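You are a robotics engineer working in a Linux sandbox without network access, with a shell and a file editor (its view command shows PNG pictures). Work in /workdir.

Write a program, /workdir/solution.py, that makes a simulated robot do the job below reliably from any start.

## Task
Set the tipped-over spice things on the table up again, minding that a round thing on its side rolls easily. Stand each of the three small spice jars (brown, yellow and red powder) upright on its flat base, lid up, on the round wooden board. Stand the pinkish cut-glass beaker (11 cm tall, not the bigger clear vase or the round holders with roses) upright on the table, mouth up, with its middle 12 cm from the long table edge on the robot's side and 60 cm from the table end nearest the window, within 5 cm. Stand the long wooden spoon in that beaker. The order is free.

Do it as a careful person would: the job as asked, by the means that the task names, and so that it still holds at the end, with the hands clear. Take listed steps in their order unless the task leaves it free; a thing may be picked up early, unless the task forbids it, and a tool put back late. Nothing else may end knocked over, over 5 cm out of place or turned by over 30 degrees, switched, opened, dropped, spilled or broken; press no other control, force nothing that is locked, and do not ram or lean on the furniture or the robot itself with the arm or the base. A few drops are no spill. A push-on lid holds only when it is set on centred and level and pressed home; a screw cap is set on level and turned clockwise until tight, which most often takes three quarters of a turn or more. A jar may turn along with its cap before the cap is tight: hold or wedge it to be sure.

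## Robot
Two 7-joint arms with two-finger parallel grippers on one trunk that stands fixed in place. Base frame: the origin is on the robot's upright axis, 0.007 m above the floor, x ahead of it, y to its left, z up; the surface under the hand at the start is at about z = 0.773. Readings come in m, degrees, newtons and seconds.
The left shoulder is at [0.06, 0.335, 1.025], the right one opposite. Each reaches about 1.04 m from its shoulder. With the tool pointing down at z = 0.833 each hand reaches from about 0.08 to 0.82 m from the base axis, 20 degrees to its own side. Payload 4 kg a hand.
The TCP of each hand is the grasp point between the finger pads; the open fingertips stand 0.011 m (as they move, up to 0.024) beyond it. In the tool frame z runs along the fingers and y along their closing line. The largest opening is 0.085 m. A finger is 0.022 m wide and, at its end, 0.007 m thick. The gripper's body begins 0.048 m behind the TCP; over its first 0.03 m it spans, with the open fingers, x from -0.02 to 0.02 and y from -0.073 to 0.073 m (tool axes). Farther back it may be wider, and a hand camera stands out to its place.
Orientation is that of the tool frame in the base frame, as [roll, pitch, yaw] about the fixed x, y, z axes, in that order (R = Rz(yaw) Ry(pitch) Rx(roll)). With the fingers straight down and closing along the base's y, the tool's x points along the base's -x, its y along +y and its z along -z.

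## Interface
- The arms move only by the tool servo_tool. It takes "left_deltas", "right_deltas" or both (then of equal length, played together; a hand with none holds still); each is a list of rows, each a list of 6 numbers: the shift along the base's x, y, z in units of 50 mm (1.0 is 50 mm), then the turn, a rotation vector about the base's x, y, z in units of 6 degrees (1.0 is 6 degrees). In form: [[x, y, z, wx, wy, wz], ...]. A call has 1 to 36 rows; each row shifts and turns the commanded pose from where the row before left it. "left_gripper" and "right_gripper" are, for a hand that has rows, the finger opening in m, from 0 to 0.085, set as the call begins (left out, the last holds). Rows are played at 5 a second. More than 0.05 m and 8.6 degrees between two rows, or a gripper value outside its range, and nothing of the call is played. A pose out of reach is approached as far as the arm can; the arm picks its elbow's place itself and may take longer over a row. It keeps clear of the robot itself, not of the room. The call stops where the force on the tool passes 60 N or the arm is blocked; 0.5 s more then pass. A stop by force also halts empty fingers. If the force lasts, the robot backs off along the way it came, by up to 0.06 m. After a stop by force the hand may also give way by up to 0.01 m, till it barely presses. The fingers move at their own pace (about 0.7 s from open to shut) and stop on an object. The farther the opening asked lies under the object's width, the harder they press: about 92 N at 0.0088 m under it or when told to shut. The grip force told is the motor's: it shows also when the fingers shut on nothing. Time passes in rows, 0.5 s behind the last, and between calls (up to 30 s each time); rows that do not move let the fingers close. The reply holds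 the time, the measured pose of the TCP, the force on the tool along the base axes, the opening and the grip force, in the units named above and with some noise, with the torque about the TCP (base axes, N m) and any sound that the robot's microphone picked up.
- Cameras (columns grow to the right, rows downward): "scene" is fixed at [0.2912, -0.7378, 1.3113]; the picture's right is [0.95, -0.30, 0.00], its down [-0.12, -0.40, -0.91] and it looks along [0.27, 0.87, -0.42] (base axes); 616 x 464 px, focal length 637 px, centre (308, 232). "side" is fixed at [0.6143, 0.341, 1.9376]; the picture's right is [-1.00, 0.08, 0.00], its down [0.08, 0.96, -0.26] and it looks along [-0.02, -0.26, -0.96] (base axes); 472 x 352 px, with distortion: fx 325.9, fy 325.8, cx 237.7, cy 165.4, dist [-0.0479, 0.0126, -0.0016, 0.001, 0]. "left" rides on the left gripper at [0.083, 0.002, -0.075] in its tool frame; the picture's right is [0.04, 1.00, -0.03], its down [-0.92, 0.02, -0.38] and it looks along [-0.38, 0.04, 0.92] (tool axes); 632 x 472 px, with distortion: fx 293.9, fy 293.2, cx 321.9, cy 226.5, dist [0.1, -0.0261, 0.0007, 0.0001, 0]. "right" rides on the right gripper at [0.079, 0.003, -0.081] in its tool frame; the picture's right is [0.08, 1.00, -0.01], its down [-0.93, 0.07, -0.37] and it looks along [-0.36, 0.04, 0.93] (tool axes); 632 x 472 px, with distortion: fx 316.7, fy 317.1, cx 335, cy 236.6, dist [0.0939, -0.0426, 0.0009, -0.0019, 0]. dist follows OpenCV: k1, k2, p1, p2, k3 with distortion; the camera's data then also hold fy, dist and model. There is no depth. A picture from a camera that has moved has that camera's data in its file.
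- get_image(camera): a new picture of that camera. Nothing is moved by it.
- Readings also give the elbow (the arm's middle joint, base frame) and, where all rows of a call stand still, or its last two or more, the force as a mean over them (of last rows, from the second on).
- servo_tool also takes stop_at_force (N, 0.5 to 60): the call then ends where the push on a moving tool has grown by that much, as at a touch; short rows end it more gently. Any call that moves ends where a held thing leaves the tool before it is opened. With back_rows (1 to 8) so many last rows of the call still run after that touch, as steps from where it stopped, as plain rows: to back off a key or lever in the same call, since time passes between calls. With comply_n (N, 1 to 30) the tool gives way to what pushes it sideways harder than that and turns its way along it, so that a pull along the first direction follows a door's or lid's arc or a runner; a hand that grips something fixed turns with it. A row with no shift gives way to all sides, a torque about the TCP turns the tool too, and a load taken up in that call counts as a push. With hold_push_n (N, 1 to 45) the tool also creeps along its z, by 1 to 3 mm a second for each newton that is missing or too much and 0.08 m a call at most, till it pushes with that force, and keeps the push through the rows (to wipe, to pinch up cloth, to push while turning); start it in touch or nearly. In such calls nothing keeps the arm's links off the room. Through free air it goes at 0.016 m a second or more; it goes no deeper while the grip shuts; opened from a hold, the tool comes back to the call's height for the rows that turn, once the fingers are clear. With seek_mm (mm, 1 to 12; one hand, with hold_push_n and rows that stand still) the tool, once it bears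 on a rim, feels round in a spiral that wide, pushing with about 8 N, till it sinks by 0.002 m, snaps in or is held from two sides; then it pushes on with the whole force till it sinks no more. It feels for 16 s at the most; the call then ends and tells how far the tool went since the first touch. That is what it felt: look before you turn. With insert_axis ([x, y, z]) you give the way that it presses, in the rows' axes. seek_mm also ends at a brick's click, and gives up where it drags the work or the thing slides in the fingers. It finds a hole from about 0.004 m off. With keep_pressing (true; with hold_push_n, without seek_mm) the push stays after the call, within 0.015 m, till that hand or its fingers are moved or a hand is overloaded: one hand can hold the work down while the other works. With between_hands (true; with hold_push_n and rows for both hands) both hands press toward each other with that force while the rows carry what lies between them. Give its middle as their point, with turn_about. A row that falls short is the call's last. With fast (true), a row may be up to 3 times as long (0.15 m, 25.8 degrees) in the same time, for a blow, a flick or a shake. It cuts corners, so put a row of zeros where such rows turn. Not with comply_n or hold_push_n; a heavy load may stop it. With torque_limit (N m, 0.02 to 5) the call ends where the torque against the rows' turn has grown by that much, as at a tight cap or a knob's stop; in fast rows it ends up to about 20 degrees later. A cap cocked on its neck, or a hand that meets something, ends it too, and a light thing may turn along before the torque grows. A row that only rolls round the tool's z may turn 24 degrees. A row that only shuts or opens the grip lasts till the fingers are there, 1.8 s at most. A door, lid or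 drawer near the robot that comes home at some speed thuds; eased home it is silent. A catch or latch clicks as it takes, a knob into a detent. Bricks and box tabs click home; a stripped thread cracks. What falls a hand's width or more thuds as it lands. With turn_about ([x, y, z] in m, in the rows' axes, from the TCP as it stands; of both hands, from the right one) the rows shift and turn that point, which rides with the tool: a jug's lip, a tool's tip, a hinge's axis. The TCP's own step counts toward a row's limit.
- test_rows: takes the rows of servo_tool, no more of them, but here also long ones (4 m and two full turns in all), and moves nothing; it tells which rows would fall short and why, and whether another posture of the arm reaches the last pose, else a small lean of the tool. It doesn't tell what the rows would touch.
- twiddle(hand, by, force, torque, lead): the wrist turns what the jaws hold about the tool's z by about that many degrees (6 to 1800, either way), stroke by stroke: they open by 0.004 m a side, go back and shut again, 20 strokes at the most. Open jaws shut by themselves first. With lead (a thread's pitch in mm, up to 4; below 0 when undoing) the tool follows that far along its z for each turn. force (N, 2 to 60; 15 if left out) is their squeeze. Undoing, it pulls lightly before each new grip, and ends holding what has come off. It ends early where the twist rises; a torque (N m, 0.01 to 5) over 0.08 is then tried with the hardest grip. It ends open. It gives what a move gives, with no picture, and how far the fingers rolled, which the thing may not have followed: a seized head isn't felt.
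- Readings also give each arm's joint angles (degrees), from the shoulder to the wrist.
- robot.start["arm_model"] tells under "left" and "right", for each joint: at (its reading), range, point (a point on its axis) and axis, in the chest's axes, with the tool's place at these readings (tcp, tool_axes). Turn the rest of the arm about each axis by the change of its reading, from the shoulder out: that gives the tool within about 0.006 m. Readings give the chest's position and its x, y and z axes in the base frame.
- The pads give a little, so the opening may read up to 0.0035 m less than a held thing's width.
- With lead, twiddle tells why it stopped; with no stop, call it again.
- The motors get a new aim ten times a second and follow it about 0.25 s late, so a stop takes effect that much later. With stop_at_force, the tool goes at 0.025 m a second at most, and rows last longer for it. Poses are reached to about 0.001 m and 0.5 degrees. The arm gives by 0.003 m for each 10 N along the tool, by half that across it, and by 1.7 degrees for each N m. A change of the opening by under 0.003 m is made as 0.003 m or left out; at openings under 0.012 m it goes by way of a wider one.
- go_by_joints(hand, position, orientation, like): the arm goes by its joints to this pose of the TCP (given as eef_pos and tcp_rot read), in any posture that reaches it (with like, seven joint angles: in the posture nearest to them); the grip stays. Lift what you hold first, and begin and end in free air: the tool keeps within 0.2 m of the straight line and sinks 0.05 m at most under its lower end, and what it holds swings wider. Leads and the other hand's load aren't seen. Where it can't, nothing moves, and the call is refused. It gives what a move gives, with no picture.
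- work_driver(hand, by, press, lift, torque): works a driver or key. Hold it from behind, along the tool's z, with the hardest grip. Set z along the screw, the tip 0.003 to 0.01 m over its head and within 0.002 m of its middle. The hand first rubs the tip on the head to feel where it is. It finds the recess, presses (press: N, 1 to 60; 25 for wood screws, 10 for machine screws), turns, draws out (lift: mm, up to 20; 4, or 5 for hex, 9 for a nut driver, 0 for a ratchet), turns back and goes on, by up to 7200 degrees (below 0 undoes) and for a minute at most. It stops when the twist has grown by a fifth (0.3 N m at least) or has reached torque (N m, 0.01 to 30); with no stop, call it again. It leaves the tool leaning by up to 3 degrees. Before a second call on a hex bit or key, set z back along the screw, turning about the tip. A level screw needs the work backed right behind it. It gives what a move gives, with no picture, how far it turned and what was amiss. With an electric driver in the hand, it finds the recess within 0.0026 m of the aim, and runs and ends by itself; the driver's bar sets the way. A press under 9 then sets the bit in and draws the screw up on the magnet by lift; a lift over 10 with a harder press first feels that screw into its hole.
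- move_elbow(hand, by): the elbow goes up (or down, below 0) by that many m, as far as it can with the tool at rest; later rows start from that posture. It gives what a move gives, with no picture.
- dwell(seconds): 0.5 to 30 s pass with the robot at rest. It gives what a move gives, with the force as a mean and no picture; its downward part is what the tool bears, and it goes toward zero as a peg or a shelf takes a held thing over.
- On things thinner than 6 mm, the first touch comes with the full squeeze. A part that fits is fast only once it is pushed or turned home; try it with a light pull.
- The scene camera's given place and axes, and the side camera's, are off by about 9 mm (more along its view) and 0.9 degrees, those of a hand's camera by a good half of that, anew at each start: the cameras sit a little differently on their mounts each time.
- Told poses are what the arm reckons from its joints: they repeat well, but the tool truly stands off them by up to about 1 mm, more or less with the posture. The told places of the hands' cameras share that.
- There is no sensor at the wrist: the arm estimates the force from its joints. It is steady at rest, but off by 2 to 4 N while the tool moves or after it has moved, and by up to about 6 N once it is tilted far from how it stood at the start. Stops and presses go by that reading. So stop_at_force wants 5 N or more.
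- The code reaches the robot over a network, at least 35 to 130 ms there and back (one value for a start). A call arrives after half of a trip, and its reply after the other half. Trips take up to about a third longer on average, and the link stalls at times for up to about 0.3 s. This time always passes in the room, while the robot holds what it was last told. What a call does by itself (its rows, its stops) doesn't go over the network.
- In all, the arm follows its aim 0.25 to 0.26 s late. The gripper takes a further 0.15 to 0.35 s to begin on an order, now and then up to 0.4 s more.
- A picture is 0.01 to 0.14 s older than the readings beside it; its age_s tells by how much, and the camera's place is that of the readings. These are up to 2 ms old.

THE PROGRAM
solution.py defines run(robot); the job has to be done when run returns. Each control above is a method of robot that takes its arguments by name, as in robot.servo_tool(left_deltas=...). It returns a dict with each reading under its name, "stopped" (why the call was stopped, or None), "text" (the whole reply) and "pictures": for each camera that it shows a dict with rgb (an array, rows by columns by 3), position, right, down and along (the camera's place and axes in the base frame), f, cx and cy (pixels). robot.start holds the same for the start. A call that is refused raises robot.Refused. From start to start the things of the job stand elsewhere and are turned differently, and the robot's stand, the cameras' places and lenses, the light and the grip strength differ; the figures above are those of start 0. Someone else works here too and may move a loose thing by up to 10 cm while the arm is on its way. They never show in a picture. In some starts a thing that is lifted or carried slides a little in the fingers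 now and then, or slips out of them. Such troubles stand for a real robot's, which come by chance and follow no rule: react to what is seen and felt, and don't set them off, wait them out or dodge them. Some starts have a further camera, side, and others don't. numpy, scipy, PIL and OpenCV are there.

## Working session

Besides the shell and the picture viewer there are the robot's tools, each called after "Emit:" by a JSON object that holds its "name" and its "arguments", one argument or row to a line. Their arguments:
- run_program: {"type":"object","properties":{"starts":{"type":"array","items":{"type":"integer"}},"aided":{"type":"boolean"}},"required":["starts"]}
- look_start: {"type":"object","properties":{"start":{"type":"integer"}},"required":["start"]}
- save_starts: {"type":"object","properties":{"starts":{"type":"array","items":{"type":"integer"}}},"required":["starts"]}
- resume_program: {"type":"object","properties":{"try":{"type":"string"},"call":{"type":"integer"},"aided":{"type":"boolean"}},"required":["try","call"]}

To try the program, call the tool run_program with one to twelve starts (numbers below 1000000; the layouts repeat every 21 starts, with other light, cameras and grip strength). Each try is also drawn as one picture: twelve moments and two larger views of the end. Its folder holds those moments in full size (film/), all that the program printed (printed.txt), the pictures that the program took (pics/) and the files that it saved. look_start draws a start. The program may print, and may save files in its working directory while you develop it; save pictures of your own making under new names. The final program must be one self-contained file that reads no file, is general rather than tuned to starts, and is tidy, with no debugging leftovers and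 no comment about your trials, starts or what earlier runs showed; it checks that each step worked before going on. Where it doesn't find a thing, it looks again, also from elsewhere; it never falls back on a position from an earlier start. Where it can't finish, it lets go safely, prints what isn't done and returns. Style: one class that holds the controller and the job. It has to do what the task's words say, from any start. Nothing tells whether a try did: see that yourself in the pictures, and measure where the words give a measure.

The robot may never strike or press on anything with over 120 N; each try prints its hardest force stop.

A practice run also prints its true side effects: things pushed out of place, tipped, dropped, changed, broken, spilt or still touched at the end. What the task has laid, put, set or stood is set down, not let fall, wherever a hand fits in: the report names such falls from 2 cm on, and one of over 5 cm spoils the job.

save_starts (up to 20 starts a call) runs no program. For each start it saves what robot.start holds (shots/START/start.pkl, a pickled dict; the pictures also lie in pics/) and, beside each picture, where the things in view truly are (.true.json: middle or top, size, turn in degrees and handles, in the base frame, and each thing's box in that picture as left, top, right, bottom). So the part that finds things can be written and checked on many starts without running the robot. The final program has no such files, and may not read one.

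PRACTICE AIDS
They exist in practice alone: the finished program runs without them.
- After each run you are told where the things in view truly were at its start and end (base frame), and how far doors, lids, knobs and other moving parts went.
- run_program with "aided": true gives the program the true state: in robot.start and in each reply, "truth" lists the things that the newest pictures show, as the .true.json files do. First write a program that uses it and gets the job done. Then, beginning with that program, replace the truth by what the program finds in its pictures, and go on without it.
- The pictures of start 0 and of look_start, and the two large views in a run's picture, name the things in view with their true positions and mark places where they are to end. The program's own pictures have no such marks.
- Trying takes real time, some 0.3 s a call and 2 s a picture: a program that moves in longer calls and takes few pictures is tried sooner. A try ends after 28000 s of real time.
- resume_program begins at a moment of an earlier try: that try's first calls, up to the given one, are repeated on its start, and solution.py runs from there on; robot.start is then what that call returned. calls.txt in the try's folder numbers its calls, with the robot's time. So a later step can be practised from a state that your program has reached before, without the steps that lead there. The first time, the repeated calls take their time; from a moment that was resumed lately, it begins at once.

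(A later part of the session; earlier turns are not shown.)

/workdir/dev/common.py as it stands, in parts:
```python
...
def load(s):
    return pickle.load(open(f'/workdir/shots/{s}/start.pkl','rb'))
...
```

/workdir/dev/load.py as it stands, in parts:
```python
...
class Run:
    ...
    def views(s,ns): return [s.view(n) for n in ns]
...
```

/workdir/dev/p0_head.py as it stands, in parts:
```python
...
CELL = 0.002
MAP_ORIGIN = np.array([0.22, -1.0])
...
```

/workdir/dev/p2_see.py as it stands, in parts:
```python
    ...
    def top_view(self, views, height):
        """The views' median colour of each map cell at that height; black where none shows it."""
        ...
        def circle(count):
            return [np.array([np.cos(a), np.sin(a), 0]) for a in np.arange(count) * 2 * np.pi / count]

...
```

```bash
cd /workdir/runs; grep -A26 "PLAN beaker right 0.0" 008_start8/dbg.txt | cut -c1-190; echo; grep -A32 "PLAN beaker right 0.2" 008_start14/dbg.txt | cut -c1-190
```

```text
PLAN beaker right 0.0 0.085 [ 0.666 -0.178  0.876 25.    -0.     0.   ] [ 0.508 -0.099  0.876 25.    -0.     0.   ]
  # 189 servo 297.8 l n7 [0.45 0.42 1.12] F[ 1.  1. -1.] w0.0852 g0.1 q[-45  28  -2  80 -43 106 128] e1.39  
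  # 190 servo 302.0 r n18 [ 0.63  -0.178  0.953] F[-2. -2.  1.] w0.0852 g0.0 q[ 31  28  19  94  -3  34 -14] e1.39  
REFIT 72 beaker [ 0.663 -0.178  0.83 ] ax[0. 0. 1.] sz1.01 sc0.64 ~cut glass beaker [0 0 0] moved [-2  0  0]
  # 192 servo 304.7 r n4 [ 0.645 -0.178  0.916] F[-1. -2.  3.] w0.0852 g0.0 q[ 29  32  17  93  -4  30 -13] e1.38  
REFIT 73 beaker [ 0.665 -0.179  0.83 ] ax[0. 0. 1.] sz1.01 sc0.63 ~cut glass beaker [ 2 -1  0] moved [ 2 -1  0]
  # 194 servo 307.7 r n4 [ 0.665 -0.18   0.876] F[-1. -1.  1.] w0.0852 g0.1 q[ 27  37  15  93  -5  26 -12] e1.36  
  # 195 servo 309.9 r n5 [ 0.664 -0.179  0.876] F[-1. -1.  1.] w0.0768 g81.9 q[ 27  37  15  93  -5  26 -12] e1.36  
  # 197 servo 312.3 r n5 [ 0.665 -0.18   0.897] F[ 0. -3. -4.] w0.0728 g48.1 q[ 27  36  16  91  -5  29 -12] e1.36  
  # 199 servo 315.2 r n36 [ 0.665 -0.18   0.897] F[-0. -2. -3.] w0.0728 g48.0 q[ 27  36  16  91  -5  29 -12] e1.36 stopped in row 3 (right hand): the force on the tool changed by as much as 
  # 200 servo 317.2 r n5 [ 0.665 -0.18   0.897] F[-1. -2. -1.] w0.0852 g0.0 q[ 27  36  16  91  -5  29 -12] e1.36  
  # 201 servo 319.8 r n10 [ 0.629 -0.179  0.974] F[-0. -0.  0.] w0.0852 g0.0 q[ 31  26  18  92  -2  37 -15] e1.40  
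  # 202 servo 322.0 r n8 [ 0.62  -0.179  1.121] F[-1.  1.  0.] w0.0852 g0.1 q[ 32  19  19  74   0  62 -15] e1.42  
  # 203 go_by 329.6 r n0 [ 0.45 -0.42  1.12] F[-2. -1.  0.] w0.0852 g0.0 q[-41  11   2  94 -41  85 121] e1.44  
  # 204 servo 331.6 l n7 [0.45 0.42 1.12] F[ 1.  1. -1.] w0.0852 g0.1 q[-38  21   0  78 -33 100 121] e1.41  
  # 205 go_by 333.2 l n0 [0.45 0.42 1.12] F[ 1. -1. -1.] w0.0852 g0.0 q[-41  11   1  94 -40  85 121] e1.44  
  # 221 servo 348.4 r n5 [ 0.47  -0.539  1.15 ] F[-1. -0.  0.] w0.0852 g0.0 q[ 15   6  52  86 -12  70  40] e1.44  
  # 222 go_by 353.2 r n0 [ 0.45 -0.42  1.12] F[-3. -1.  0.] w0.0852 g0.1 q[-43  11   0  94 -40  85 120] e1.44  
  # 223 servo 354.8 l n5 [0.469 0.539 1.15 ] F[ 0. -2. -1.] w0.0852 g0.2 q[ 15   6  53  86 -13  71  41] e1.44  
  # 224 go_by 359.5 l n0 [0.45 0.42 1.12] F[ 1.  1. -2.] w0.0852 g0.3 q[-42  11   1  94 -40  85 120] e1.44  
SURVEY 74 table 0.7745 place [ 0.508 -0.099  0.774] board [0.821 0.109 0.774] 0.9879 0.4416
     jar [0.743 0.022 0.849] ax[0. 0. 1.] sz1.00 sc0.86 ~turmeric jar [1 1 1]
     jar [0.727 0.098 0.849] ax[0. 0. 1.] sz1.00 sc0.85 ~cumin jar [1 1 1]
     jar [0.753 0.177 0.849] ax[0. 0. 1.] sz1.00 sc0.74 ~paprika jar [1 2 1]
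     beaker [ 0.67  -0.186  0.831] ax[0. 0. 1.] sz1.02 sc0.63 ~cut glass beaker [1 0 0]
     spoon [0.409 0.293 0.78 ] ax[-0.35 -0.94  0.  ] sz1.00 sc1.00 ~wooden spoon [ 0  5 -1]
     bowl [0.848 0.093 0.85 ] ax[0. 0. 1.] sz0.98 sc0.62 ~glass mixing bowl [1 1 7]

PLAN beaker right 0.2 0.085 [  0.551  -0.309   0.875  -0.    -25.    -90.   ] [ 0.555 -0.104  0.875 25.    -0.     0.   ]
  # 250 servo 412.9 l n7 [0.45  0.42  1.121] F[-2.  1. -2.] w0.0847 g0.1 q[-46  27   0  84 -45 104 127] e1.40  
  # 251 servo 419.8 r n32 [ 0.551 -0.275  0.952] F[-2.  3. -1.] w0.0847 g0.1 q[  30   35   16   81   15   72 -111] e1.37  
REFIT 94 beaker [ 0.55  -0.309  0.829] ax[0. 0. 1.] sz1.01 sc1.02 ~cut glass beaker [0 0 0] moved [0 0 0]
  # 253 servo 422.5 r n4 [ 0.55  -0.29   0.916] F[-1.  2. -1.] w0.0847 g0.0 q[  29   37   17   85   15   65 -112] e1.36  
REFIT 95 beaker [ 0.55  -0.31   0.829] ax[0. 0. 1.] sz1.01 sc1.06 ~cut glass beaker [0 0 0] moved [0 0 0]
  # 255 servo 425.4 r n4 [ 0.55  -0.31   0.875] F[-2.  1. -0.] w0.0847 g0.1 q[  27   39   17   89   15   59 -112] e1.35  
  # 256 servo 427.5 r n5 [ 0.55  -0.309  0.875] F[-3.  1.  3.] w0.0739 g33.4 q[  27   39   17   89   15   59 -112] e1.35  
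  # 258 servo 429.3 r n5 [ 0.55  -0.31   0.895] F[-2.  2. -5.] w0.0739 g33.5 q[  27   38   16   88   16   61 -112] e1.36  
  # 259 servo 430.7 r n4 [ 0.55  -0.295  0.896] F[-2.  2. -4.] w0.0739 g33.2 q[  27   37   15   87   16   62 -111] e1.36  
  # 260 servo 432.2 r n5 [ 0.551 -0.272  0.898] F[-1.  1. -5.] w0.0739 g32.6 q[  27   35   12   89   17   59 -104] e1.36  
  # 261 servo 433.8 r n5 [ 0.551 -0.251  0.898] F[-2.  0. -4.] w0.0739 g33.3 q[ 26  33   8  92  18  55 -96] e1.37  
  # 262 servo 435.2 r n4 [ 0.552 -0.235  0.899] F[-2.  2. -4.] w0.0739 g33.5 q[ 26  32   6  93  18  53 -91] e1.38  
  # 263 servo 436.7 r n5 [ 0.552 -0.214  0.899] F[-2. -0. -4.] w0.0739 g33.6 q[ 25  31   3  95  19  49 -83] e1.38  
  # 264 servo 438.3 r n5 [ 0.553 -0.192  0.899] F[-1.  2. -5.] w0.0739 g33.6 q[ 25  30   0  97  21  45 -76] e1.39  
  # 265 servo 440.1 r n6 [ 0.554 -0.162  0.899] F[-1.  0. -4.] w0.0727 g26.3 q[ 25  29  -2 101  25  38 -69] e1.39  
  # 266 servo 441.6 r n5 [ 0.554 -0.141  0.898] F[-2.  0. -4.] w0.0727 g26.1 q[ 25  28  -4 103  28  33 -63] e1.40  
  # 267 servo 444.0 r n5 [ 0.555 -0.118  0.896] F[-2.  1. -4.] w0.0727 g26.1 q[ 26  28  -5 105  32  29 -59] e1.40  
  # 268 servo 446.1 r n4 [ 0.555 -0.103  0.896] F[-2.  1. -4.] w0.0727 g26.5 q[ 27  28  -5 104  33  28 -58] e1.39  
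INHAND 96 sc0.67/0.67 slide [ 0 -1  6] turn 0 fit cut glass beaker [ 0 -1  0] assumed beaker [0 0 6]
  # 271 servo 447.5 r n3 [ 0.554 -0.103  0.903] F[-1.  1. -4.] w0.0727 g26.6 q[ 28  28  -5 104  33  30 -59] e1.40  
  # 272 servo 450.7 r n25 [ 0.555 -0.102  0.881] F[-1.  1. -4.] w0.0727 g26.2 q[ 28  30  -5 105  36  27 -62] e1.39 stopped in row 11 (right hand): the force on the tool changed by as much as
  # 273 servo 452.7 r n5 [ 0.555 -0.102  0.881] F[-1.  1. -2.] w0.0852 g0.2 q[ 28  30  -5 105  36  27 -62] e1.39  
  # 274 servo 455.3 r n10 [ 0.518 -0.102  0.958] F[-2.  2. -2.] w0.0852 g0.1 q[ 27  20  -9 105  30  37 -57] e1.42  
  # 275 servo 457.5 r n8 [ 0.519 -0.102  1.12 ] F[-2.  1. -2.] w0.0852 g0.0 q[ 24  12 -13  84  19  64 -42] e1.44  
  # 276 go_by 466.4 r n0 [ 0.45 -0.42  1.12] F[ 0.  0. -3.] w0.0852 g0.0 q[-46  11  -3  94 -40  85 120] e1.44  
  # 277 servo 468.4 l n7 [0.45  0.42  1.121] F[-1.  1. -1.] w0.0847 g0.0 q[-39  19   0  81 -35  98 119] e1.42  
  # 278 go_by 469.8 l n0 [0.45 0.42 1.12] F[-0. -1. -0.] w0.0847 g0.1 q[-41  11   1  94 -40  85 121] e1.44  
  # 294 servo 483.6 r n5 [ 0.46 -0.54  1.15] F[-2.  1. -2.] w0.0852 g0.1 q[ 25   5  66  89 -16  70  43] e1.44  
  # 295 go_by 488.3 r n0 [ 0.45 -0.42  1.12] F[-1.  1. -1.] w0.0852 g0.0 q[-42  11   0  94 -40  85 120] e1.44  
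  # 296 servo 489.9 l n5 [0.461 0.539 1.15 ] F[-0.  1.  1.] w0.0847 g0.0 q[ 25   4  65  89 -15  69  42] e1.44  
  # 297 go_by 494.6 l n0 [0.45 0.42 1.12] F[-1.  1. -2.] w0.0847 g0.1 q[-41  11   1  94 -40  85 120] e1.44  
SURVEY 98 table 0.773 place [ 0.555 -0.104  0.773] board [0.891 0.073 0.773] 1.035 0.4929
```

Emit:
{"name": "run_program", "arguments": {
  "starts": [17,18,19,20,21,23,24,27,30,33,36,29],
  "aided": true
}}

```text
start 17: the program ran to its end; ended at 734 s after 452 calls; force stops 0; side effects: none; picture: runs/009_start17/film.png
truly, at the start (base frame, m): cumin jar middle [0.553, 0.028, 0.797], turned -80.0 degrees; round wooden board middle [0.853, -0.003, 0.789], turned -92.0 degrees; turmeric jar middle [0.631, -0.153, 0.797], turned -54.0 degrees; paprika jar middle [0.545, 0.107, 0.797], turned 76.0 degrees; cut glass beaker middle [0.648, -0.26, 0.832], turned -103.0 degrees; table front strip top [0.522, -0.008, 0.776], turned -92.0 degrees; wooden spoon middle [0.488, 0.4, 0.784], turned -2.0 degrees; lid middle [0.594, -0.179, 0.796], turned -54.0 degrees; mug middle [0.487, -0.4, 0.824], turned 61.0 degrees; lid middle [0.502, 0.118, 0.797], turned 76.0 degrees; lid middle [0.509, 0.02, 0.797], turned -80.0 degrees
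truly, at the end (base frame, m): cumin jar middle [0.755, 0.013, 0.85], turned 163.0 degrees; round wooden board middle [0.853, -0.003, 0.789], turned -92.0 degrees; turmeric jar middle [0.756, -0.077, 0.85], turned 91.0 degrees; paprika jar middle [0.758, 0.074, 0.85], turned -124.0 degrees; cut glass beaker middle [0.512, -0.158, 0.832], turned -132.0 degrees; table front strip top [0.522, -0.008, 0.776], turned -92.0 degrees; wooden spoon middle [0.5, -0.196, 0.92], turned 71.0 degrees; mug middle [0.487, -0.4, 0.824], turned 61.0 degrees
truly, parts that move: kitchen scale tare button slides from 0 (shut) to 2 (open) mm: -0 at the start, -0 to -0 on the way, -0 at the end
Looking again, since the arm fell short of a pose.
All done.

start 18: the program ran to its end; ended at 602 s after 378 calls; force stops 0; side effects: none; picture: runs/009_start18/film.png
truly, at the start (base frame, m): cumin jar middle [0.543, -0.032, 0.798], turned -71.0 degrees; round wooden board middle [0.879, 0.015, 0.789], turned -89.0 degrees; turmeric jar middle [0.615, -0.18, 0.798], turned -58.0 degrees; paprika jar middle [0.712, 0.096, 0.828], turned 68.0 degrees; cut glass beaker middle [0.695, -0.249, 0.832], turned -103.0 degrees; table front strip top [0.549, -0.009, 0.777], turned -89.0 degrees; wooden spoon middle [0.594, 0.317, 0.784], turned -87.0 degrees; lid middle [0.577, -0.203, 0.797], turned -58.0 degrees; lid middle [0.5, -0.045, 0.797], turned -71.0 degrees
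truly, at the end (base frame, m): cumin jar middle [0.773, 0.011, 0.851], turned 16.0 degrees; round wooden board middle [0.879, 0.015, 0.789], turned -89.0 degrees; turmeric jar middle [0.793, -0.063, 0.851], turned 89.0 degrees; paprika jar middle [0.817, 0.087, 0.851], turned 95.0 degrees; cut glass beaker middle [0.541, -0.155, 0.832], turned -102.0 degrees; table front strip top [0.549, -0.009, 0.777], turned -89.0 degrees; wooden spoon middle [0.564, -0.188, 0.92], turned 122.0 degrees; lid middle [0.528, 0.668, 0.884], turned -33.0 degrees; masala tin middle [0.528, 0.668, 0.833], turned -33.0 degrees
truly, parts that move: kitchen scale tare button slides from 0 (shut) to 2 (open) mm: -0 at the start, -0 to -0 on the way, -0 at the end
Looking again, since the spoon is no longer where it was.
All done.

start 19: the program ran to its end; ended at 516 s after 325 calls; force stops 0; side effects: none; picture: runs/009_start19/film.png
truly, at the start (base frame, m): cumin jar middle [0.656, -0.042, 0.822], turned 74.0 degrees; round wooden board middle [0.831, -0.027, 0.783], turned -90.0 degrees; turmeric jar middle [0.676, -0.13, 0.822], turned 68.0 degrees; paprika jar middle [0.68, 0.088, 0.822], turned -150.0 degrees; cut glass beaker middle [0.645, -0.285, 0.827], turned -97.0 degrees; table front strip top [0.5, -0.044, 0.77], turned -90.0 degrees; wooden spoon middle [0.503, 0.296, 0.778], turned -56.0 degrees; lid middle [0.656, -0.042, 0.866], turned 74.0 degrees; lid middle [0.68, 0.088, 0.866], turned -150.0 degrees
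truly, at the end (base frame, m): cumin jar middle [0.729, -0.032, 0.844], turned 134.0 degrees; round wooden board middle [0.831, -0.027, 0.783], turned -90.0 degrees; turmeric jar middle [0.742, -0.097, 0.844], turned 128.0 degrees; paprika jar middle [0.762, 0.046, 0.844], turned -119.0 degrees; cut glass beaker middle [0.491, -0.214, 0.827], turned -127.0 degrees; table front strip top [0.5, -0.044, 0.77], turned -90.0 degrees; wooden spoon middle [0.518, -0.246, 0.918], turned 129.0 degrees; lid middle [0.443, 0.588, 0.877], turned -105.0 degrees; masala tin middle [0.443, 0.588, 0.827], turned -105.0 degrees
truly, parts that move: kitchen scale tare button slides from 0 (shut) to 2 (open) mm: -0 at the start, -0 to -0 on the way, -0 at the end
All done.

start 20: the program ran to its end; ended at 729 s after 400 calls; force stops 0; side effects: none; picture: runs/009_start20/film.png
truly, at the start (base frame, m): cumin jar middle [0.641, 0.006, 0.809], turned 102.0 degrees; round wooden board middle [0.906, 0.083, 0.8], turned -86.0 degrees; turmeric jar middle [0.722, -0.072, 0.809], turned -50.0 degrees; paprika jar middle [0.731, 0.147, 0.839], turned 102.0 degrees; cut glass beaker middle [0.737, -0.189, 0.843], turned -76.0 degrees; table front strip top [0.578, 0.042, 0.787], turned -86.0 degrees; wooden spoon middle [0.629, 0.316, 0.795], turned -95.0 degrees; lid middle [0.485, 0.469, 0.894], turned 127.0 degrees; lid middle [0.731, 0.147, 0.883], turned 102.0 degrees; masala tin middle [0.485, 0.469, 0.844], turned 127.0 degrees; lid middle [0.598, -0.004, 0.809], turned 102.0 degrees
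truly, at the end (base frame, m): cumin jar middle [0.804, 0.072, 0.861], turned -51.0 degrees; round wooden board middle [0.906, 0.083, 0.8], turned -86.0 degrees; turmeric jar middle [0.816, -0.008, 0.861], turned 75.0 degrees; paprika jar middle [0.836, 0.154, 0.861], turned 101.0 degrees; cut glass beaker middle [0.584, -0.107, 0.843], turned -76.0 degrees; table front strip top [0.578, 0.042, 0.787], turned -86.0 degrees; wooden spoon middle [0.61, -0.138, 0.931], turned 129.0 degrees; lid middle [0.485, 0.469, 0.894], turned 127.0 degrees; masala tin middle [0.485, 0.469, 0.844], turned 127.0 degrees; lid middle [0.531, 0.63, 0.894], turned 36.0 degrees; mug middle [0.617, -0.376, 0.838], turned 142.0 degrees; masala tin middle [0.531, 0.63, 0.844], turned 36.0 degrees
truly, parts that move: kitchen scale tare button slides from 0 (shut) to 2 (open) mm: -0 at the start, -0 to -0 on the way, -0 at the end
Looking again, since the beaker is no longer where it was.
Looking again, since the arm was stopped: stopped in row 5 (left hand): the held thing left the tool; the commanded pose is now the measured one.
All done.

start 21: the program ran to its end; ended at 516 s after 331 calls; force stops 0; side effects: none; picture: runs/009_start21/film.png
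truly, at the start (base frame, m): cumin jar middle [0.677, 0.045, 0.847], turned -87.0 degrees; round wooden board middle [0.836, 0.054, 0.786], turned -88.0 degrees; turmeric jar middle [0.659, -0.084, 0.794], turned -49.0 degrees; paprika jar middle [0.57, 0.177, 0.794], turned -116.0 degrees; cut glass beaker middle [0.653, -0.226, 0.827], turned -84.0 degrees; table front strip top [0.506, 0.028, 0.773], turned -88.0 degrees; wooden spoon middle [0.458, 0.433, 0.781], turned 166.0 degrees; lid middle [0.53, 0.197, 0.794], turned -116.0 degrees; lid middle [0.677, 0.045, 0.891], turned -87.0 degrees; lid middle [0.503, -0.35, 0.88], turned 113.0 degrees
truly, at the end (base frame, m): cumin jar middle [0.737, 0.066, 0.847], turned -13.0 degrees; round wooden board middle [0.836, 0.054, 0.786], turned -88.0 degrees; turmeric jar middle [0.749, -0.023, 0.847], turned 60.0 degrees; paprika jar middle [0.77, 0.126, 0.847], turned 75.0 degrees; cut glass beaker middle [0.506, -0.12, 0.827], turned -84.0 degrees; table front strip top [0.506, 0.028, 0.773], turned -88.0 degrees; wooden spoon middle [0.538, -0.142, 0.913], turned 142.0 degrees; lid middle [0.503, -0.35, 0.88], turned 113.0 degrees; lid middle [0.432, 0.626, 0.88], turned 51.0 degrees; masala tin middle [0.503, -0.35, 0.829], turned 113.0 degrees; masala tin middle [0.432, 0.626, 0.829], turned 51.0 degrees; steel snack bowl middle [0.671, 0.492, 0.795], turned -125.0 degrees
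truly, parts that move: kitchen scale tare button slides from 0 (shut) to 2 (open) mm: -0 at the start, -0 to -0 on the way, -0 at the end
All done.

start 23: the program ran to its end; ended at 657 s after 378 calls; force stops 0; side effects: none; picture: runs/009_start23/film.png
truly, at the start (base frame, m): cumin jar middle [0.624, -0.023, 0.8], turned -82.0 degrees; round wooden board middle [0.875, -0.021, 0.791], turned -93.0 degrees; turmeric jar middle [0.646, -0.167, 0.8], turned -58.0 degrees; paprika jar middle [0.715, 0.074, 0.83], turned 64.0 degrees; cut glass beaker middle [0.671, -0.288, 0.833], turned -86.0 degrees; table front strip top [0.544, -0.018, 0.778], turned -93.0 degrees; wooden spoon middle [0.559, 0.408, 0.786], turned 109.0 degrees; lid middle [0.58, -0.029, 0.8], turned -82.0 degrees
truly, at the end (base frame, m): cumin jar middle [0.771, -0.017, 0.852], turned 73.0 degrees; round wooden board middle [0.875, -0.021, 0.791], turned -93.0 degrees; turmeric jar middle [0.783, -0.091, 0.852], turned 90.0 degrees; paprika jar middle [0.813, 0.061, 0.852], turned 63.0 degrees; cut glass beaker middle [0.526, -0.167, 0.833], turned -85.0 degrees; table front strip top [0.544, -0.018, 0.778], turned -93.0 degrees; wooden spoon middle [0.559, -0.189, 0.921], turned 143.0 degrees; lid middle [0.502, -0.486, 0.885], turned -23.0 degrees; masala tin middle [0.502, -0.486, 0.835], turned -23.0 degrees
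truly, parts that move: kitchen scale tare button slides from 0 (shut) to 2 (open) mm: -0 at the start, -0 to -0 on the way, -0 at the end
Looking again, since the arm was stopped: stopped in row 5 (right hand): the held thing left the tool; the commanded pose is now the measured one.
All done.

start 24: the program ran to its end; ended at 584 s after 371 calls; force stops 0; side effects: none; picture: runs/009_start24/film.png
truly, at the start (base frame, m): cumin jar middle [0.531, -0.069, 0.801], turned -83.0 degrees; round wooden board middle [0.832, -0.062, 0.793], turned -93.0 degrees; turmeric jar middle [0.606, -0.204, 0.801], turned -54.0 degrees; paprika jar middle [0.672, 0.033, 0.831], turned 67.0 degrees; cut glass beaker middle [0.627, -0.312, 0.835], turned -108.0 degrees; table front strip top [0.501, -0.058, 0.78], turned -93.0 degrees; wooden spoon middle [0.518, 0.141, 0.788], turned -133.0 degrees; mug middle [0.452, -0.445, 0.826], turned 42.0 degrees; lid middle [0.57, -0.23, 0.801], turned -54.0 degrees; lid middle [0.487, -0.074, 0.801], turned -83.0 degrees; lid middle [0.672, 0.033, 0.876], turned 67.0 degrees
truly, at the end (base frame, m): cumin jar middle [0.728, -0.038, 0.854], turned 55.0 degrees; round wooden board middle [0.832, -0.062, 0.793], turned -93.0 degrees; turmeric jar middle [0.739, -0.13, 0.854], turned 60.0 degrees; paprika jar middle [0.769, 0.022, 0.854], turned 96.0 degrees; cut glass beaker middle [0.484, -0.204, 0.835], turned -67.0 degrees; table front strip top [0.501, -0.058, 0.78], turned -93.0 degrees; wooden spoon middle [0.511, -0.233, 0.922], turned 131.0 degrees; mug middle [0.452, -0.445, 0.826], turned 42.0 degrees; tumbler middle [0.54, 0.408, 0.827], turned -144.0 degrees; steel snack bowl middle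 [0.674, 0.362, 0.801], turned -67.0 degrees
truly, parts that move: kitchen scale tare button slides from 0 (shut) to 2 (open) mm: -0 at the start, -0 to -0 on the way, -0 at the end
All done.

start 27: the program ran to its end; ended at 512 s after 342 calls; force stops 0; side effects: none; picture: runs/009_start27/film.png
truly, at the start (base frame, m): cumin jar middle [0.635, -0.019, 0.793], turned -82.0 degrees; round wooden board middle [0.891, -0.005, 0.785], turned -90.0 degrees; turmeric jar middle [0.664, -0.171, 0.794], turned -54.0 degrees; paprika jar middle [0.632, 0.096, 0.794], turned -110.0 degrees; cut glass beaker middle [0.701, -0.278, 0.827], turned -89.0 degrees; table front strip top [0.56, -0.019, 0.772], turned -90.0 degrees; wooden spoon middle [0.494, 0.236, 0.78], turned 74.0 degrees; lid middle [0.501, -0.39, 0.88], turned 176.0 degrees; masala tin middle [0.501, -0.39, 0.829], turned 176.0 degrees; lid middle [0.59, 0.112, 0.794], turned -110.0 degrees; lid middle [0.591, -0.025, 0.793], turned -82.0 degrees
truly, at the end (base frame, m): cumin jar middle [0.787, -0.008, 0.846], turned 75.0 degrees; round wooden board middle [0.891, -0.005, 0.785], turned -90.0 degrees; turmeric jar middle [0.8, -0.081, 0.846], turned 81.0 degrees; paprika jar middle [0.823, 0.072, 0.846], turned -8.0 degrees; cut glass beaker middle [0.546, -0.167, 0.827], turned -74.0 degrees; table front strip top [0.56, -0.019, 0.772], turned -90.0 degrees; wooden spoon middle [0.575, -0.193, 0.913], turned 139.0 degrees; lid middle [0.501, -0.39, 0.88], turned 176.0 degrees; lid middle [0.514, 0.54, 0.88], turned 134.0 degrees; masala tin middle [0.501, -0.39, 0.829], turned 176.0 degrees; masala tin middle [0.514, 0.54, 0.829], turned 134.0 degrees
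truly, parts that move: kitchen scale tare button slides from 0 (shut) to 2 (open) mm: -0 at the start, -0 to -0 on the way, -0 at the end
All done.

start 30: the program ran to its end; ended at 586 s after 384 calls; force stops 0; side effects: none; picture: runs/009_start30/film.png
truly, at the start (base frame, m): cumin jar middle [0.593, -0.02, 0.793], turned -84.0 degrees; round wooden board middle [0.881, -0.048, 0.785], turned -96.0 degrees; turmeric jar middle [0.658, -0.178, 0.793], turned -59.0 degrees; paprika jar middle [0.723, 0.051, 0.824], turned 81.0 degrees; cut glass beaker middle [0.666, -0.287, 0.827], turned -99.0 degrees; table front strip top [0.55, -0.028, 0.772], turned -96.0 degrees; wooden spoon middle [0.577, 0.332, 0.78], turned -74.0 degrees; lid middle [0.549, -0.024, 0.793], turned -84.0 degrees; lid middle [0.619, -0.201, 0.793], turned -59.0 degrees; lid middle [0.723, 0.051, 0.868], turned 81.0 degrees
truly, at the end (base frame, m): cumin jar middle [0.778, -0.035, 0.846], turned 105.0 degrees; round wooden board middle [0.881, -0.048, 0.785], turned -96.0 degrees; turmeric jar middle [0.793, -0.133, 0.846], turned 90.0 degrees; paprika jar middle [0.822, 0.032, 0.846], turned 81.0 degrees; cut glass beaker middle [0.524, -0.172, 0.827], turned -24.0 degrees; table front strip top [0.55, -0.028, 0.772], turned -96.0 degrees; wooden spoon middle [0.554, -0.196, 0.913], turned 141.0 degrees; lid middle [0.658, 0.601, 0.879], turned -106.0 degrees; masala tin middle [0.658, 0.601, 0.829], turned -106.0 degrees
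truly, parts that move: kitchen scale tare button slides from 0 (shut) to 2 (open) mm: -0 at the start, -0 to -0 on the way, -0 at the end
All done.

start 33: the program ran to its end; ended at 550 s after 371 calls; force stops 0; side effects: none; picture: runs/009_start33/film.png
truly, at the start (base frame, m): cumin jar middle [0.661, -0.08, 0.805], turned -85.0 degrees; round wooden board middle [0.908, -0.089, 0.796], turned -94.0 degrees; turmeric jar middle [0.663, -0.236, 0.805], turned -58.0 degrees; paprika jar middle [0.746, 0.008, 0.835], turned 77.0 degrees; cut glass beaker middle [0.705, -0.327, 0.838], turned -102.0 degrees; table front strip top [0.577, -0.08, 0.784], turned -94.0 degrees; wooden spoon middle [0.563, 0.18, 0.791], turned 76.0 degrees; lid middle [0.535, -0.45, 0.891], turned -46.0 degrees; lid middle [0.746, 0.008, 0.88], turned 77.0 degrees; lid middle [0.626, -0.26, 0.805], turned -58.0 degrees; masala tin middle [0.535, -0.45, 0.84], turned -46.0 degrees; lid middle [0.617, -0.084, 0.805], turned -85.0 degrees
truly, at the end (base frame, m): cumin jar middle [0.806, -0.091, 0.858], turned 73.0 degrees; round wooden board middle [0.908, -0.089, 0.796], turned -94.0 degrees; turmeric jar middle [0.797, -0.152, 0.858], turned 93.0 degrees; paprika jar middle [0.846, -0.013, 0.858], turned 60.0 degrees; cut glass beaker middle [0.558, -0.225, 0.838], turned -131.0 degrees; table front strip top [0.577, -0.08, 0.784], turned -94.0 degrees; wooden spoon middle [0.593, -0.243, 0.925], turned 150.0 degrees; lid middle [0.535, -0.45, 0.891], turned -46.0 degrees; masala tin middle [0.535, -0.45, 0.84], turned -46.0 degrees
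truly, parts that move: kitchen scale tare button slides from 0 (shut) to 2 (open) mm: -0 at the start, -0 to -0 on the way, -0 at the end
Looking again, since the arm was stopped: stopped in row 7 (left hand): the held thing left the tool; the commanded pose is now the measured one.
All done.

start 36: the program ran to its end; ended at 613 s after 374 calls; force stops 0; side effects: none; picture: runs/009_start36/film.png
truly, at the start (base frame, m): cumin jar middle [0.628, 0.098, 0.803], turned -83.0 degrees; round wooden board middle [0.893, 0.141, 0.794], turned -85.0 degrees; turmeric jar middle [0.679, -0.044, 0.803], turned -49.0 degrees; paprika jar middle [0.635, 0.253, 0.803], turned -106.0 degrees; cut glass beaker middle [0.727, -0.146, 0.837], turned -68.0 degrees; table front strip top [0.565, 0.096, 0.782], turned -85.0 degrees; wooden spoon middle [0.541, 0.178, 0.79], turned -10.0 degrees; lid middle [0.548, -0.262, 0.889], turned -131.0 degrees; masala tin middle [0.548, -0.262, 0.838], turned -131.0 degrees; tumbler middle [0.467, 0.398, 0.831], turned -41.0 degrees; lid middle [0.593, 0.265, 0.803], turned -106.0 degrees; lid middle [0.583, 0.093, 0.803], turned -83.0 degrees; lid middle [0.645, -0.073, 0.802], turned -49.0 degrees
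truly, at the end (base frame, m): cumin jar middle [0.793, 0.131, 0.856], turned 59.0 degrees; round wooden board middle [0.893, 0.141, 0.794], turned -85.0 degrees; turmeric jar middle [0.809, 0.054, 0.856], turned 90.0 degrees; paprika jar middle [0.821, 0.213, 0.856], turned 91.0 degrees; cut glass beaker middle [0.569, -0.055, 0.837], turned 25.0 degrees; table front strip top [0.565, 0.096, 0.782], turned -85.0 degrees; wooden spoon middle [0.606, -0.07, 0.926], turned 159.0 degrees; lid middle [0.548, -0.262, 0.889], turned -131.0 degrees; tumbler middle [0.467, 0.398, 0.831], turned -41.0 degrees; masala tin middle [0.548, -0.262, 0.838], turned -131.0 degrees
truly, parts that move: kitchen scale tare button slides from 0 (shut) to 2 (open) mm: -0 at the start, -0 to -0 on the way, -0 at the end
Looking again, since the beaker is slipping out.
All done.

start 29: the program ran to its end; ended at 620 s after 396 calls; force stops 0; side effects: none; picture: runs/009_start29/film.png
truly, at the start (base frame, m): cumin jar middle [0.526, 0.063, 0.795], turned -70.0 degrees; round wooden board middle [0.827, 0.104, 0.787], turned -84.0 degrees; turmeric jar middle [0.628, -0.077, 0.795], turned -47.0 degrees; paprika jar middle [0.653, 0.171, 0.826], turned 50.0 degrees; cut glass beaker middle [0.663, -0.178, 0.83], turned -87.0 degrees; table front strip top [0.5, 0.052, 0.774], turned -84.0 degrees; wooden spoon middle [0.408, 0.288, 0.782], turned 69.0 degrees; lid middle [0.522, -0.324, 0.882], turned 21.0 degrees; masala tin middle [0.522, -0.324, 0.831], turned 21.0 degrees; lid middle [0.595, -0.107, 0.795], turned -47.0 degrees; lid middle [0.484, 0.048, 0.795], turned -70.0 degrees; lid middle [0.653, 0.171, 0.87], turned 50.0 degrees
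truly, at the end (base frame, m): cumin jar middle [0.717, 0.086, 0.848], turned 75.0 degrees; round wooden board middle [0.827, 0.104, 0.787], turned -84.0 degrees; turmeric jar middle [0.759, -0.002, 0.848], turned 104.0 degrees; paprika jar middle [0.753, 0.168, 0.848], turned 96.0 degrees; cut glass beaker middle [0.51, -0.099, 0.83], turned -12.0 degrees; table front strip top [0.5, 0.052, 0.774], turned -84.0 degrees; wooden spoon middle [0.542, -0.124, 0.918], turned 141.0 degrees; lid middle [0.522, -0.324, 0.882], turned 21.0 degrees; lid middle [0.409, 0.596, 0.882], turned -175.0 degrees; masala tin middle [0.522, -0.324, 0.831], turned 21.0 degrees; masala tin middle [0.409, 0.596, 0.831], turned -175.0 degrees; steel snack bowl middle [0.628, 0.53, 0.796], turned -122.0 degrees; kitchen scale tare button middle [0.552, 0.626, 0.793], slid to -0.0 (shut 0.0, open 0.002)
truly, parts that move: kitchen scale tare button slides from 0 (shut) to 2 (open) mm: -0 at the start, -0 to -0 on the way, -0 at the end
All done.
```

```bash
cd /workdir/runs; for s in 17 18 19 20 21 23 24 27 29 30 33 36; do echo "== $s $(grep SURVEY 009_start$s/dbg.txt | head -1 | cut -c1-70) tests $(grep -c ' test ' 009_start$s/dbg.txt) costs $(grep PLAN 009_start$s/dbg.txt | awk '{printf "%s:%s ", substr($2,1,1), $4}')"; done; grep -B14 -A12 "out of reach" 009_start17/dbg.txt | cut -c1-260 | head -60
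```

```text
== 17 SURVEY 2 table 0.7785 place [ 0.511 -0.158  0.778] board [ 0.848 -0.00 tests 0 costs j:1.9 j:3.1 j:4.2 b:4.1 j:1.9 b:0.2 s:1.6 
== 18 SURVEY 2 table 0.776 place [ 0.544 -0.16   0.776] board [0.882 0.013 0 tests 0 costs j:0.8 j:2.2 j:3.5 b:0.0 s:0.7 s:1.6 
== 19 SURVEY 2 table 0.771 place [ 0.491 -0.216  0.771] board [ 0.827 -0.031 tests 0 costs j:0.9 j:1.6 j:4.9 b:0.1 s:1.3 
== 20 SURVEY 2 table 0.7865 place [ 0.58  -0.107  0.786] board [0.909 0.082  tests 0 costs j:0.8 j:2.2 b:4.6 j:6.7 b:0.0 s:0.5 s:1.1 
== 21 SURVEY 2 table 0.775 place [ 0.503 -0.12   0.775] board [0.83  0.051 0 tests 0 costs j:0.7 j:3.4 j:4.3 b:0.0 s:1.1 
== 23 SURVEY 2 table 0.7775 place [ 0.527 -0.168  0.777] board [ 0.877 -0.02 tests 0 costs j:0.9 j:1.7 j:5.0 j:3.7 b:0.0 s:0.7 
== 24 SURVEY 2 table 0.78 place [ 0.483 -0.202  0.78 ] board [ 0.83  -0.061  tests 0 costs j:0.9 j:1.8 b:4.8 j:2.1 b:0.2 s:1.2 
== 27 SURVEY 2 table 0.7725 place [ 0.549 -0.168  0.772] board [ 0.888 -0.00 tests 0 costs j:1.6 j:1.7 j:7.3 b:0.0 s:0.6 
== 29 SURVEY 2 table 0.774 place [ 0.508 -0.099  0.774] board [0.828 0.097 0 tests 0 costs j:0.9 j:1.8 b:4.1 j:1.9 b:0.0 s:1.2 
== 30 SURVEY 2 table 0.7715 place [ 0.526 -0.174  0.771] board [ 0.878 -0.05 tests 0 costs j:0.8 j:1.8 b:3.5 j:2.4 b:0.2 s:1.0 
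== 33 SURVEY 2 table 0.783 place [ 0.559 -0.228  0.783] board [ 0.906 -0.099 tests 0 costs j:1.2 j:1.4 j:9.5 b:0.1 s:0.9 s:1.5 
== 36 SURVEY 2 table 0.7815 place [ 0.57  -0.056  0.781] board [0.894 0.141  tests 0 costs j:1.6 j:4.4 j:8.1 b:0.1 b:0.3 s:1.5 
PLAN jar left 3.1 0.066 [  0.53    0.111   0.806  33.937  -8.56  -14.156] [  0.754   0.079   0.868  14.235 -53.126 105.   ]
  # 88 servo 139.0 r n6 [ 0.45 -0.42  1.12] F[ 0. -0. -0.] w0.0852 g0.1 q[-49  17   3 100 -53  91 124] e1.43  
  # 89 servo 145.4 l n17 [0.483 0.123 0.876] F[ 0. -2.  3.] w0.066 g0.1 q[ 65  27  43 132  48 -11 -67] e1.40  
REFIT 36 jar [0.544 0.106 0.8  ] ax[-0.97  0.24  0.  ] sz1.00 sc1.01 ~paprika jar [-1  0  2] moved [ 0 -1  0]
  # 91 servo 148.2 l n4 [0.505 0.117 0.843] F[ 1. -1.  2.] w0.066 g0.0 q[ 62  35  42 130  45 -17 -66] e1.37  
REFIT 37 jar [0.545 0.106 0.8  ] ax[-0.97  0.24  0.  ] sz1.00 sc0.83 ~paprika jar [0 0 2] moved [0 0 0]
  # 93 servo 151.1 l n4 [0.531 0.11  0.806] F[ 0. -1.  2.] w0.066 g0.1 q[ 60  43  42 126  43 -23 -67] e1.33  
  # 94 servo 153.3 l n5 [0.531 0.11  0.806] F[ 0. -1.  3.] w0.0428 g64.7 q[ 60  43  42 126  43 -23 -67] e1.33  
  # 96 servo 154.9 l n4 [0.53  0.11  0.822] F[ 1. -2.  0.] w0.0428 g64.1 q[ 59  40  41 126  45 -19 -68] e1.34  
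  # 97 servo 156.5 l n5 [0.547 0.108 0.83 ] F[ 0. -1.  0.] w0.0428 g64.0 q[ 54  37  35 123  49 -16 -71] e1.35  
  # 98 servo 158.1 l n5 [0.571 0.104 0.835] F[ 0. -2.  0.] w0.0428 g64.5 q[ 36  35  19 118  58 -14 -88] e1.37  
  # 99 servo 159.4 l n4 [0.587 0.102 0.839] F[ 0. -1.  1.] w0.0428 g63.9 q[  24   35    7  115   65  -12 -100] e1.37  
  # 100 servo 161.4 l n6 [0.618 0.098 0.85 ] F[-1. -1.  1.] w0.0428 g64.4 q[   8   38   -7  107   99  -14 -147] e1.35  
  # 101 servo 163.2 l n6 [0.634 0.096 0.871] F[ 0. -2.  2.] w0.0428 g64.6 q[  11   37    0  102  108  -24 -168] e1.36  
  # 102 servo 165.0 l n7 [0.652 0.093 0.882] F[ 0. -0.  2.] w0.0428 g64.6 q[  35   45   42   98   91  -55 -175] e1.32  [('left hand out of reach, approached as far as the arm can', 'row 3 (row 3: joint 7 at its end (1 is at the shoulder); short by 0.007 m and 
  # 105 servo 168.4 l n5 [0.649 0.094 0.868] F[-1. -1.  2.] w0.0428 g64.8 q[  34   46   41   99   89  -54 -172] e1.31  
  # 106 servo 170.8 l n9 [0.621 0.097 0.852] F[-1. -2.  2.] w0.0428 g64.6 q[  40   45   43  107   84  -48 -152] e1.32  
  # 107 servo 172.9 l n8 [0.596 0.1   0.843] F[ 1. -1.  2.] w0.0428 g64.4 q[  48   43   46  113   79  -39 -132] e1.33  
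  # 108 servo 174.9 l n7 [0.573 0.104 0.837] F[ 1. -2.  1.] w0.0428 g64.1 q[  55   43   50  118   74  -35 -116] e1.33  
INHAND 38 sc0.82/0.82 slide [0 0 0] turn 1 fit paprika jar [0 0 3] assumed ka jar [0 1 3]
  # 111 servo 177.2 l n7 [0.551 0.107 0.831] F[ 2. -2.  0.] w0.0428 g64.3 q[ 63  45  55 123  65 -32 -98] e1.32  
INHAND 40 sc0.75/0.75 slide [ 0  0 -1] turn 1 fit paprika jar [-1  0  2] assumed ka jar [0 0 2]
  # 114 servo 179.5 l n7 [0.53  0.109 0.83 ] F[ 1. -1.  1.] w0.0428 g63.9 q[ 70  46  59 126  64 -31 -90] e1.31  
INHAND 42 sc0.70/0.70 slide [0 0 0] turn 0 fit paprika jar [-1 -1  1] assumed ka jar [0 0 2]
  # 117 servo 181.1 l n3 [0.531 0.11  0.83 ] F[ 0. -0.  0.] w0.0428 g63.9 q[ 70  46  59 126  65 -30 -91] e1.31  
  # 118 servo 184.5 l n25 [0.531 0.111 0.807] F[-1. -3.  2.] w0.0428 g64.5 q[ 69  51  59 127  58 -34 -87] e1.28 stopped in row 12 (left hand): the force on the tool changed by as much as was asked; the commanded pose now lies on the row's line, as far along as
  # 119 servo 185.8 l n5 [0.531 0.111 0.806] F[-0. -2.  2.] w0.0428 g64.8 q[ 69  51  59 127  58 -34 -86] e1.28 stopped in row 3 (left hand): the force on the tool changed by as much as was asked; the commanded pose now lies on the row's line, as far along as t
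```

View /workdir/runs/009_start19/film.png

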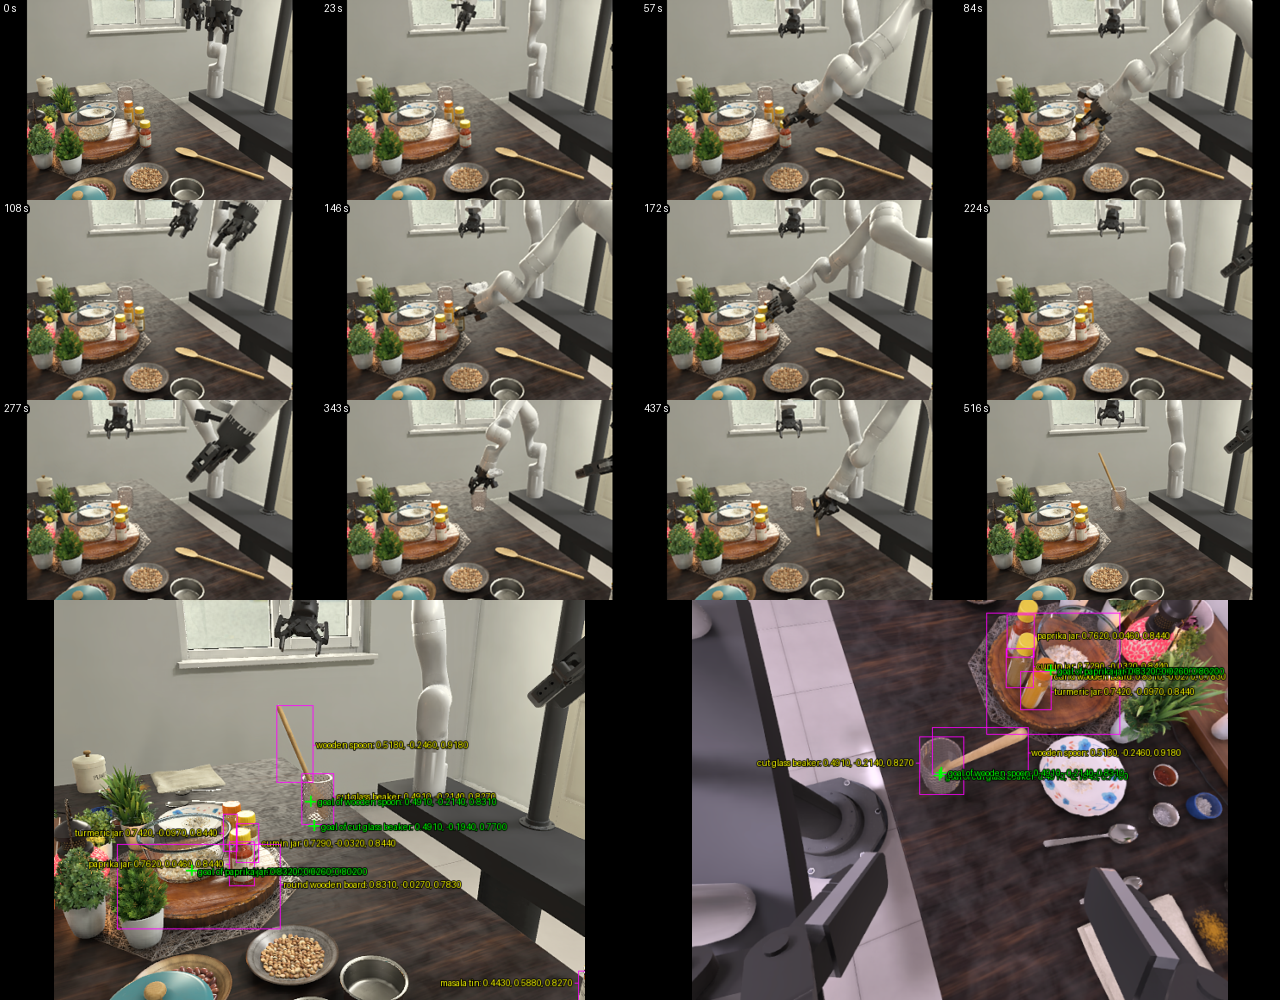

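```bash
cd /workdir; ls runs/009_start19; cat dev/load.py; cat dev/ed.py; head -c 600 runs/009_start19/printed.txt
```

```text
calls.txt
dbg.txt
film
film.png
log.pkl
pics
printed.txt
solution.py
import sys,time; sys.path.insert(0,'/workdir/dev')
from common import *
PARTS=[p for p in sorted(glob.glob('/workdir/dev/p[0-9]_*.py'))]
exec(''.join(open(p).read() for p in PARTS))
def survey(st,run='005'):
    L=pickle.load(open(f'/workdir/runs/{run}_start{st}/log.pkl','rb')); T={}
    for l in L:
        for t in l['truth']: T[t['name']+str(t.get('centre'))]=t
    j=SpiceTable(None); j.reading={h+'_gripper_width':0.085 for h in SIDE}; V=[]
    for l in L: j.pose[l['hand']]=l['pose']; V.append(j.make_view(l['hand'],l['pic']))
    j.calibrate(V); j.find_corner(j.top_view(V,0))
    return j,V,list(T.values())
np.set_printoptions(precision=3,suppress=True,linewidth=200)
class Run:
    def __init__(s,name):
        s.L=pickle.load(open(f'/workdir/runs/{name}/log.pkl','rb')); s.j=j=SpiceTable(None); s.events=s.L['events']
        s.files=sorted([f for f in glob.glob(f'/workdir/runs/{name}/pics/*.png') if '/000_' not in f],key=lambda f:int(os.path.basename(f).split('_')[0]))
        for k in ('seat','white','table_z','corner','table_axes'): setattr(j,k,s.L[k])
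    def view(s,n):
        l=s.L['shots'][n]; p=dict(l['pic']); p['rgb']=cv2.imdecode(p['rgb'],1) if 'rgb' in p else cv2.imread(s.files[n])[...,::-1]
        s.j.pose[l['hand']]=l['pose']; s.j.reading={**(s.j.reading or {}),l['hand']+'_gripper_width':l['width']}
        v=s.j.make_view(l['hand'],p); v.truth=l['truth']; return v
    def views(s,ns): return [s.view(n) for n in ns]
def draw(j,v,things,sc=1):
    im=cv2.resize(np.uint8(255*np.clip(v.rgb,0,1)),None,fx=sc,fy=sc,interpolation=cv2.INTER_CUBIC)
    for t,c in things:
        s,n,sh=j.outline(t.kind,v,t.at[None],t.axes[None],np.array([t.size]))
        for p in (s[0]@v.lens[:2].T/s[0][:,2:])[sh[0]]:
            if abs(p).max()<3000: cv2.circle(im,tuple(int(x) for x in np.rint((p+0.5)*sc-0.5)),1,c,-1)
    return im
import re
def sub(f,a,b):
    p='/workdir/dev/'+f; s=open(p).read(); assert s.count(a)==1,(f,a,s.count(a)); open(p,'w').write(s.replace(a,b))
def method(f,name,new):
    """replace a whole method (without its decorator) by new text"""
    p='/workdir/dev/'+f; s=open(p).read()
    m=re.search(r'^    def '+name+r'\(.*?(?=\n\n    (def |@|# ---)|\n\n\ndef |\n*\Z)',s,re.S|re.M); assert m,name
    open(p,'w').write(s[:m.start()]+new.strip('\n')+s[m.end():])
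All done.
```

```bash
cd /workdir; sed -i 's/np.uint8(255\*np.clip(v.rgb,0,1))/v.rgb/' dev/load.py
cat > dev/t8.py <<'E'
# corner check: true goal from the front strip of the layout
from load import *
import json
def goal(st):
    for f in glob.glob(f'/workdir/shots/{st%21}/pics/*.true.json')+glob.glob(f'/workdir/shots/{st%21}/*.true.json'):
        T=json.load(open(f)); T=T if isinstance(T,list) else T.get('things',T)
        for t in T:
            if t['name']=='table front strip':
                c=np.array(t.get('top') or t.get('centre')); a=np.radians([v for k,v in t.items() if 'yaw' in k or 'turn' in k][0]+90)
                R=np.array([[np.cos(a),-np.sin(a)],[np.sin(a),np.cos(a)]]); return c[:2]+R@[-0.01,-0.15]
if __name__=='__main__':
  for d in sorted(glob.glob('/workdir/runs/*/log.pkl')):
    n=d.split('/')[-2]
    if n<sys.argv[1]: continue
    L=pickle.load(open(d,'rb')); g=goal(int(n.split('start')[1]))
    if L['corner'] is not None: print(n, None if g is None else np.int32(1000*(L['corner']+L['table_axes']@[0.12,0.6]-g)), end=' | ')
E
cd dev; python t8.py 006
```

```text
006_start0 [ 1 -1] | 006_start15 [1 2] | 007_start10 [-2  0] | 007_start12 [0 3] | 007_start2 [0 1] | 007_start3 [0 0] | 007_start6 [0 0] | 007_start7 [0 0] | 007_start9 [ 0 -8] | 008_start1 [ 0 -1] | 008_start10 [-2  0] | 008_start11 [1 1] | 008_start13 [-1 -8] | 008_start14 [-2 -1] | 008_start16 [1 0] | 008_start4 [0 1] | 008_start5 [0 1] | 008_start7 [0 0] | 008_start8 [ 2 -1] | 009_start17 [4 0] | 009_start18 [ 2 -1] | 009_start19 [  0 -21] | 009_start20 [1 1] | 009_start21 [1 2] | 009_start23 [1 0] | 009_start24 [0 5] | 009_start27 [0 0] | 009_start29 [2 0] | 009_start30 [1 1] | 009_start33 [2 0] | 009_start36 [ 1 -1] | 
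```

```bash
cd /workdir/dev; cat > t9.py <<'E'
from t8 import *
rows=[]
for n in sys.argv[1:]:
    r=Run(n); j=r.j; V=r.views(range(12)); top=j.top_view(V,0); g=goal(int(n.split('start')[1]))
    im=np.uint8(255*(top[:200,:260]/255)**0.6); im=cv2.resize(im,None,fx=2,fy=2,interpolation=cv2.INTER_CUBIC)
    for c,col in ((j.corner,(255,0,0)),(g-j.table_axes@[0.12,0.6],(0,255,0))):
        p=np.int32(2*(c-MAP_ORIGIN)/CELL)[::-1]; cv2.circle(im,tuple(map(int,p)),3,col,-1)
    rows.append(np.hstack([im,cv2.resize(V[11].rgb,(536,400))]))
cv2.imwrite('m.png',np.vstack(rows)[...,::-1])
E
python t9.py 009_start19 008_start13 007_start9
```

```text
(no output)
```

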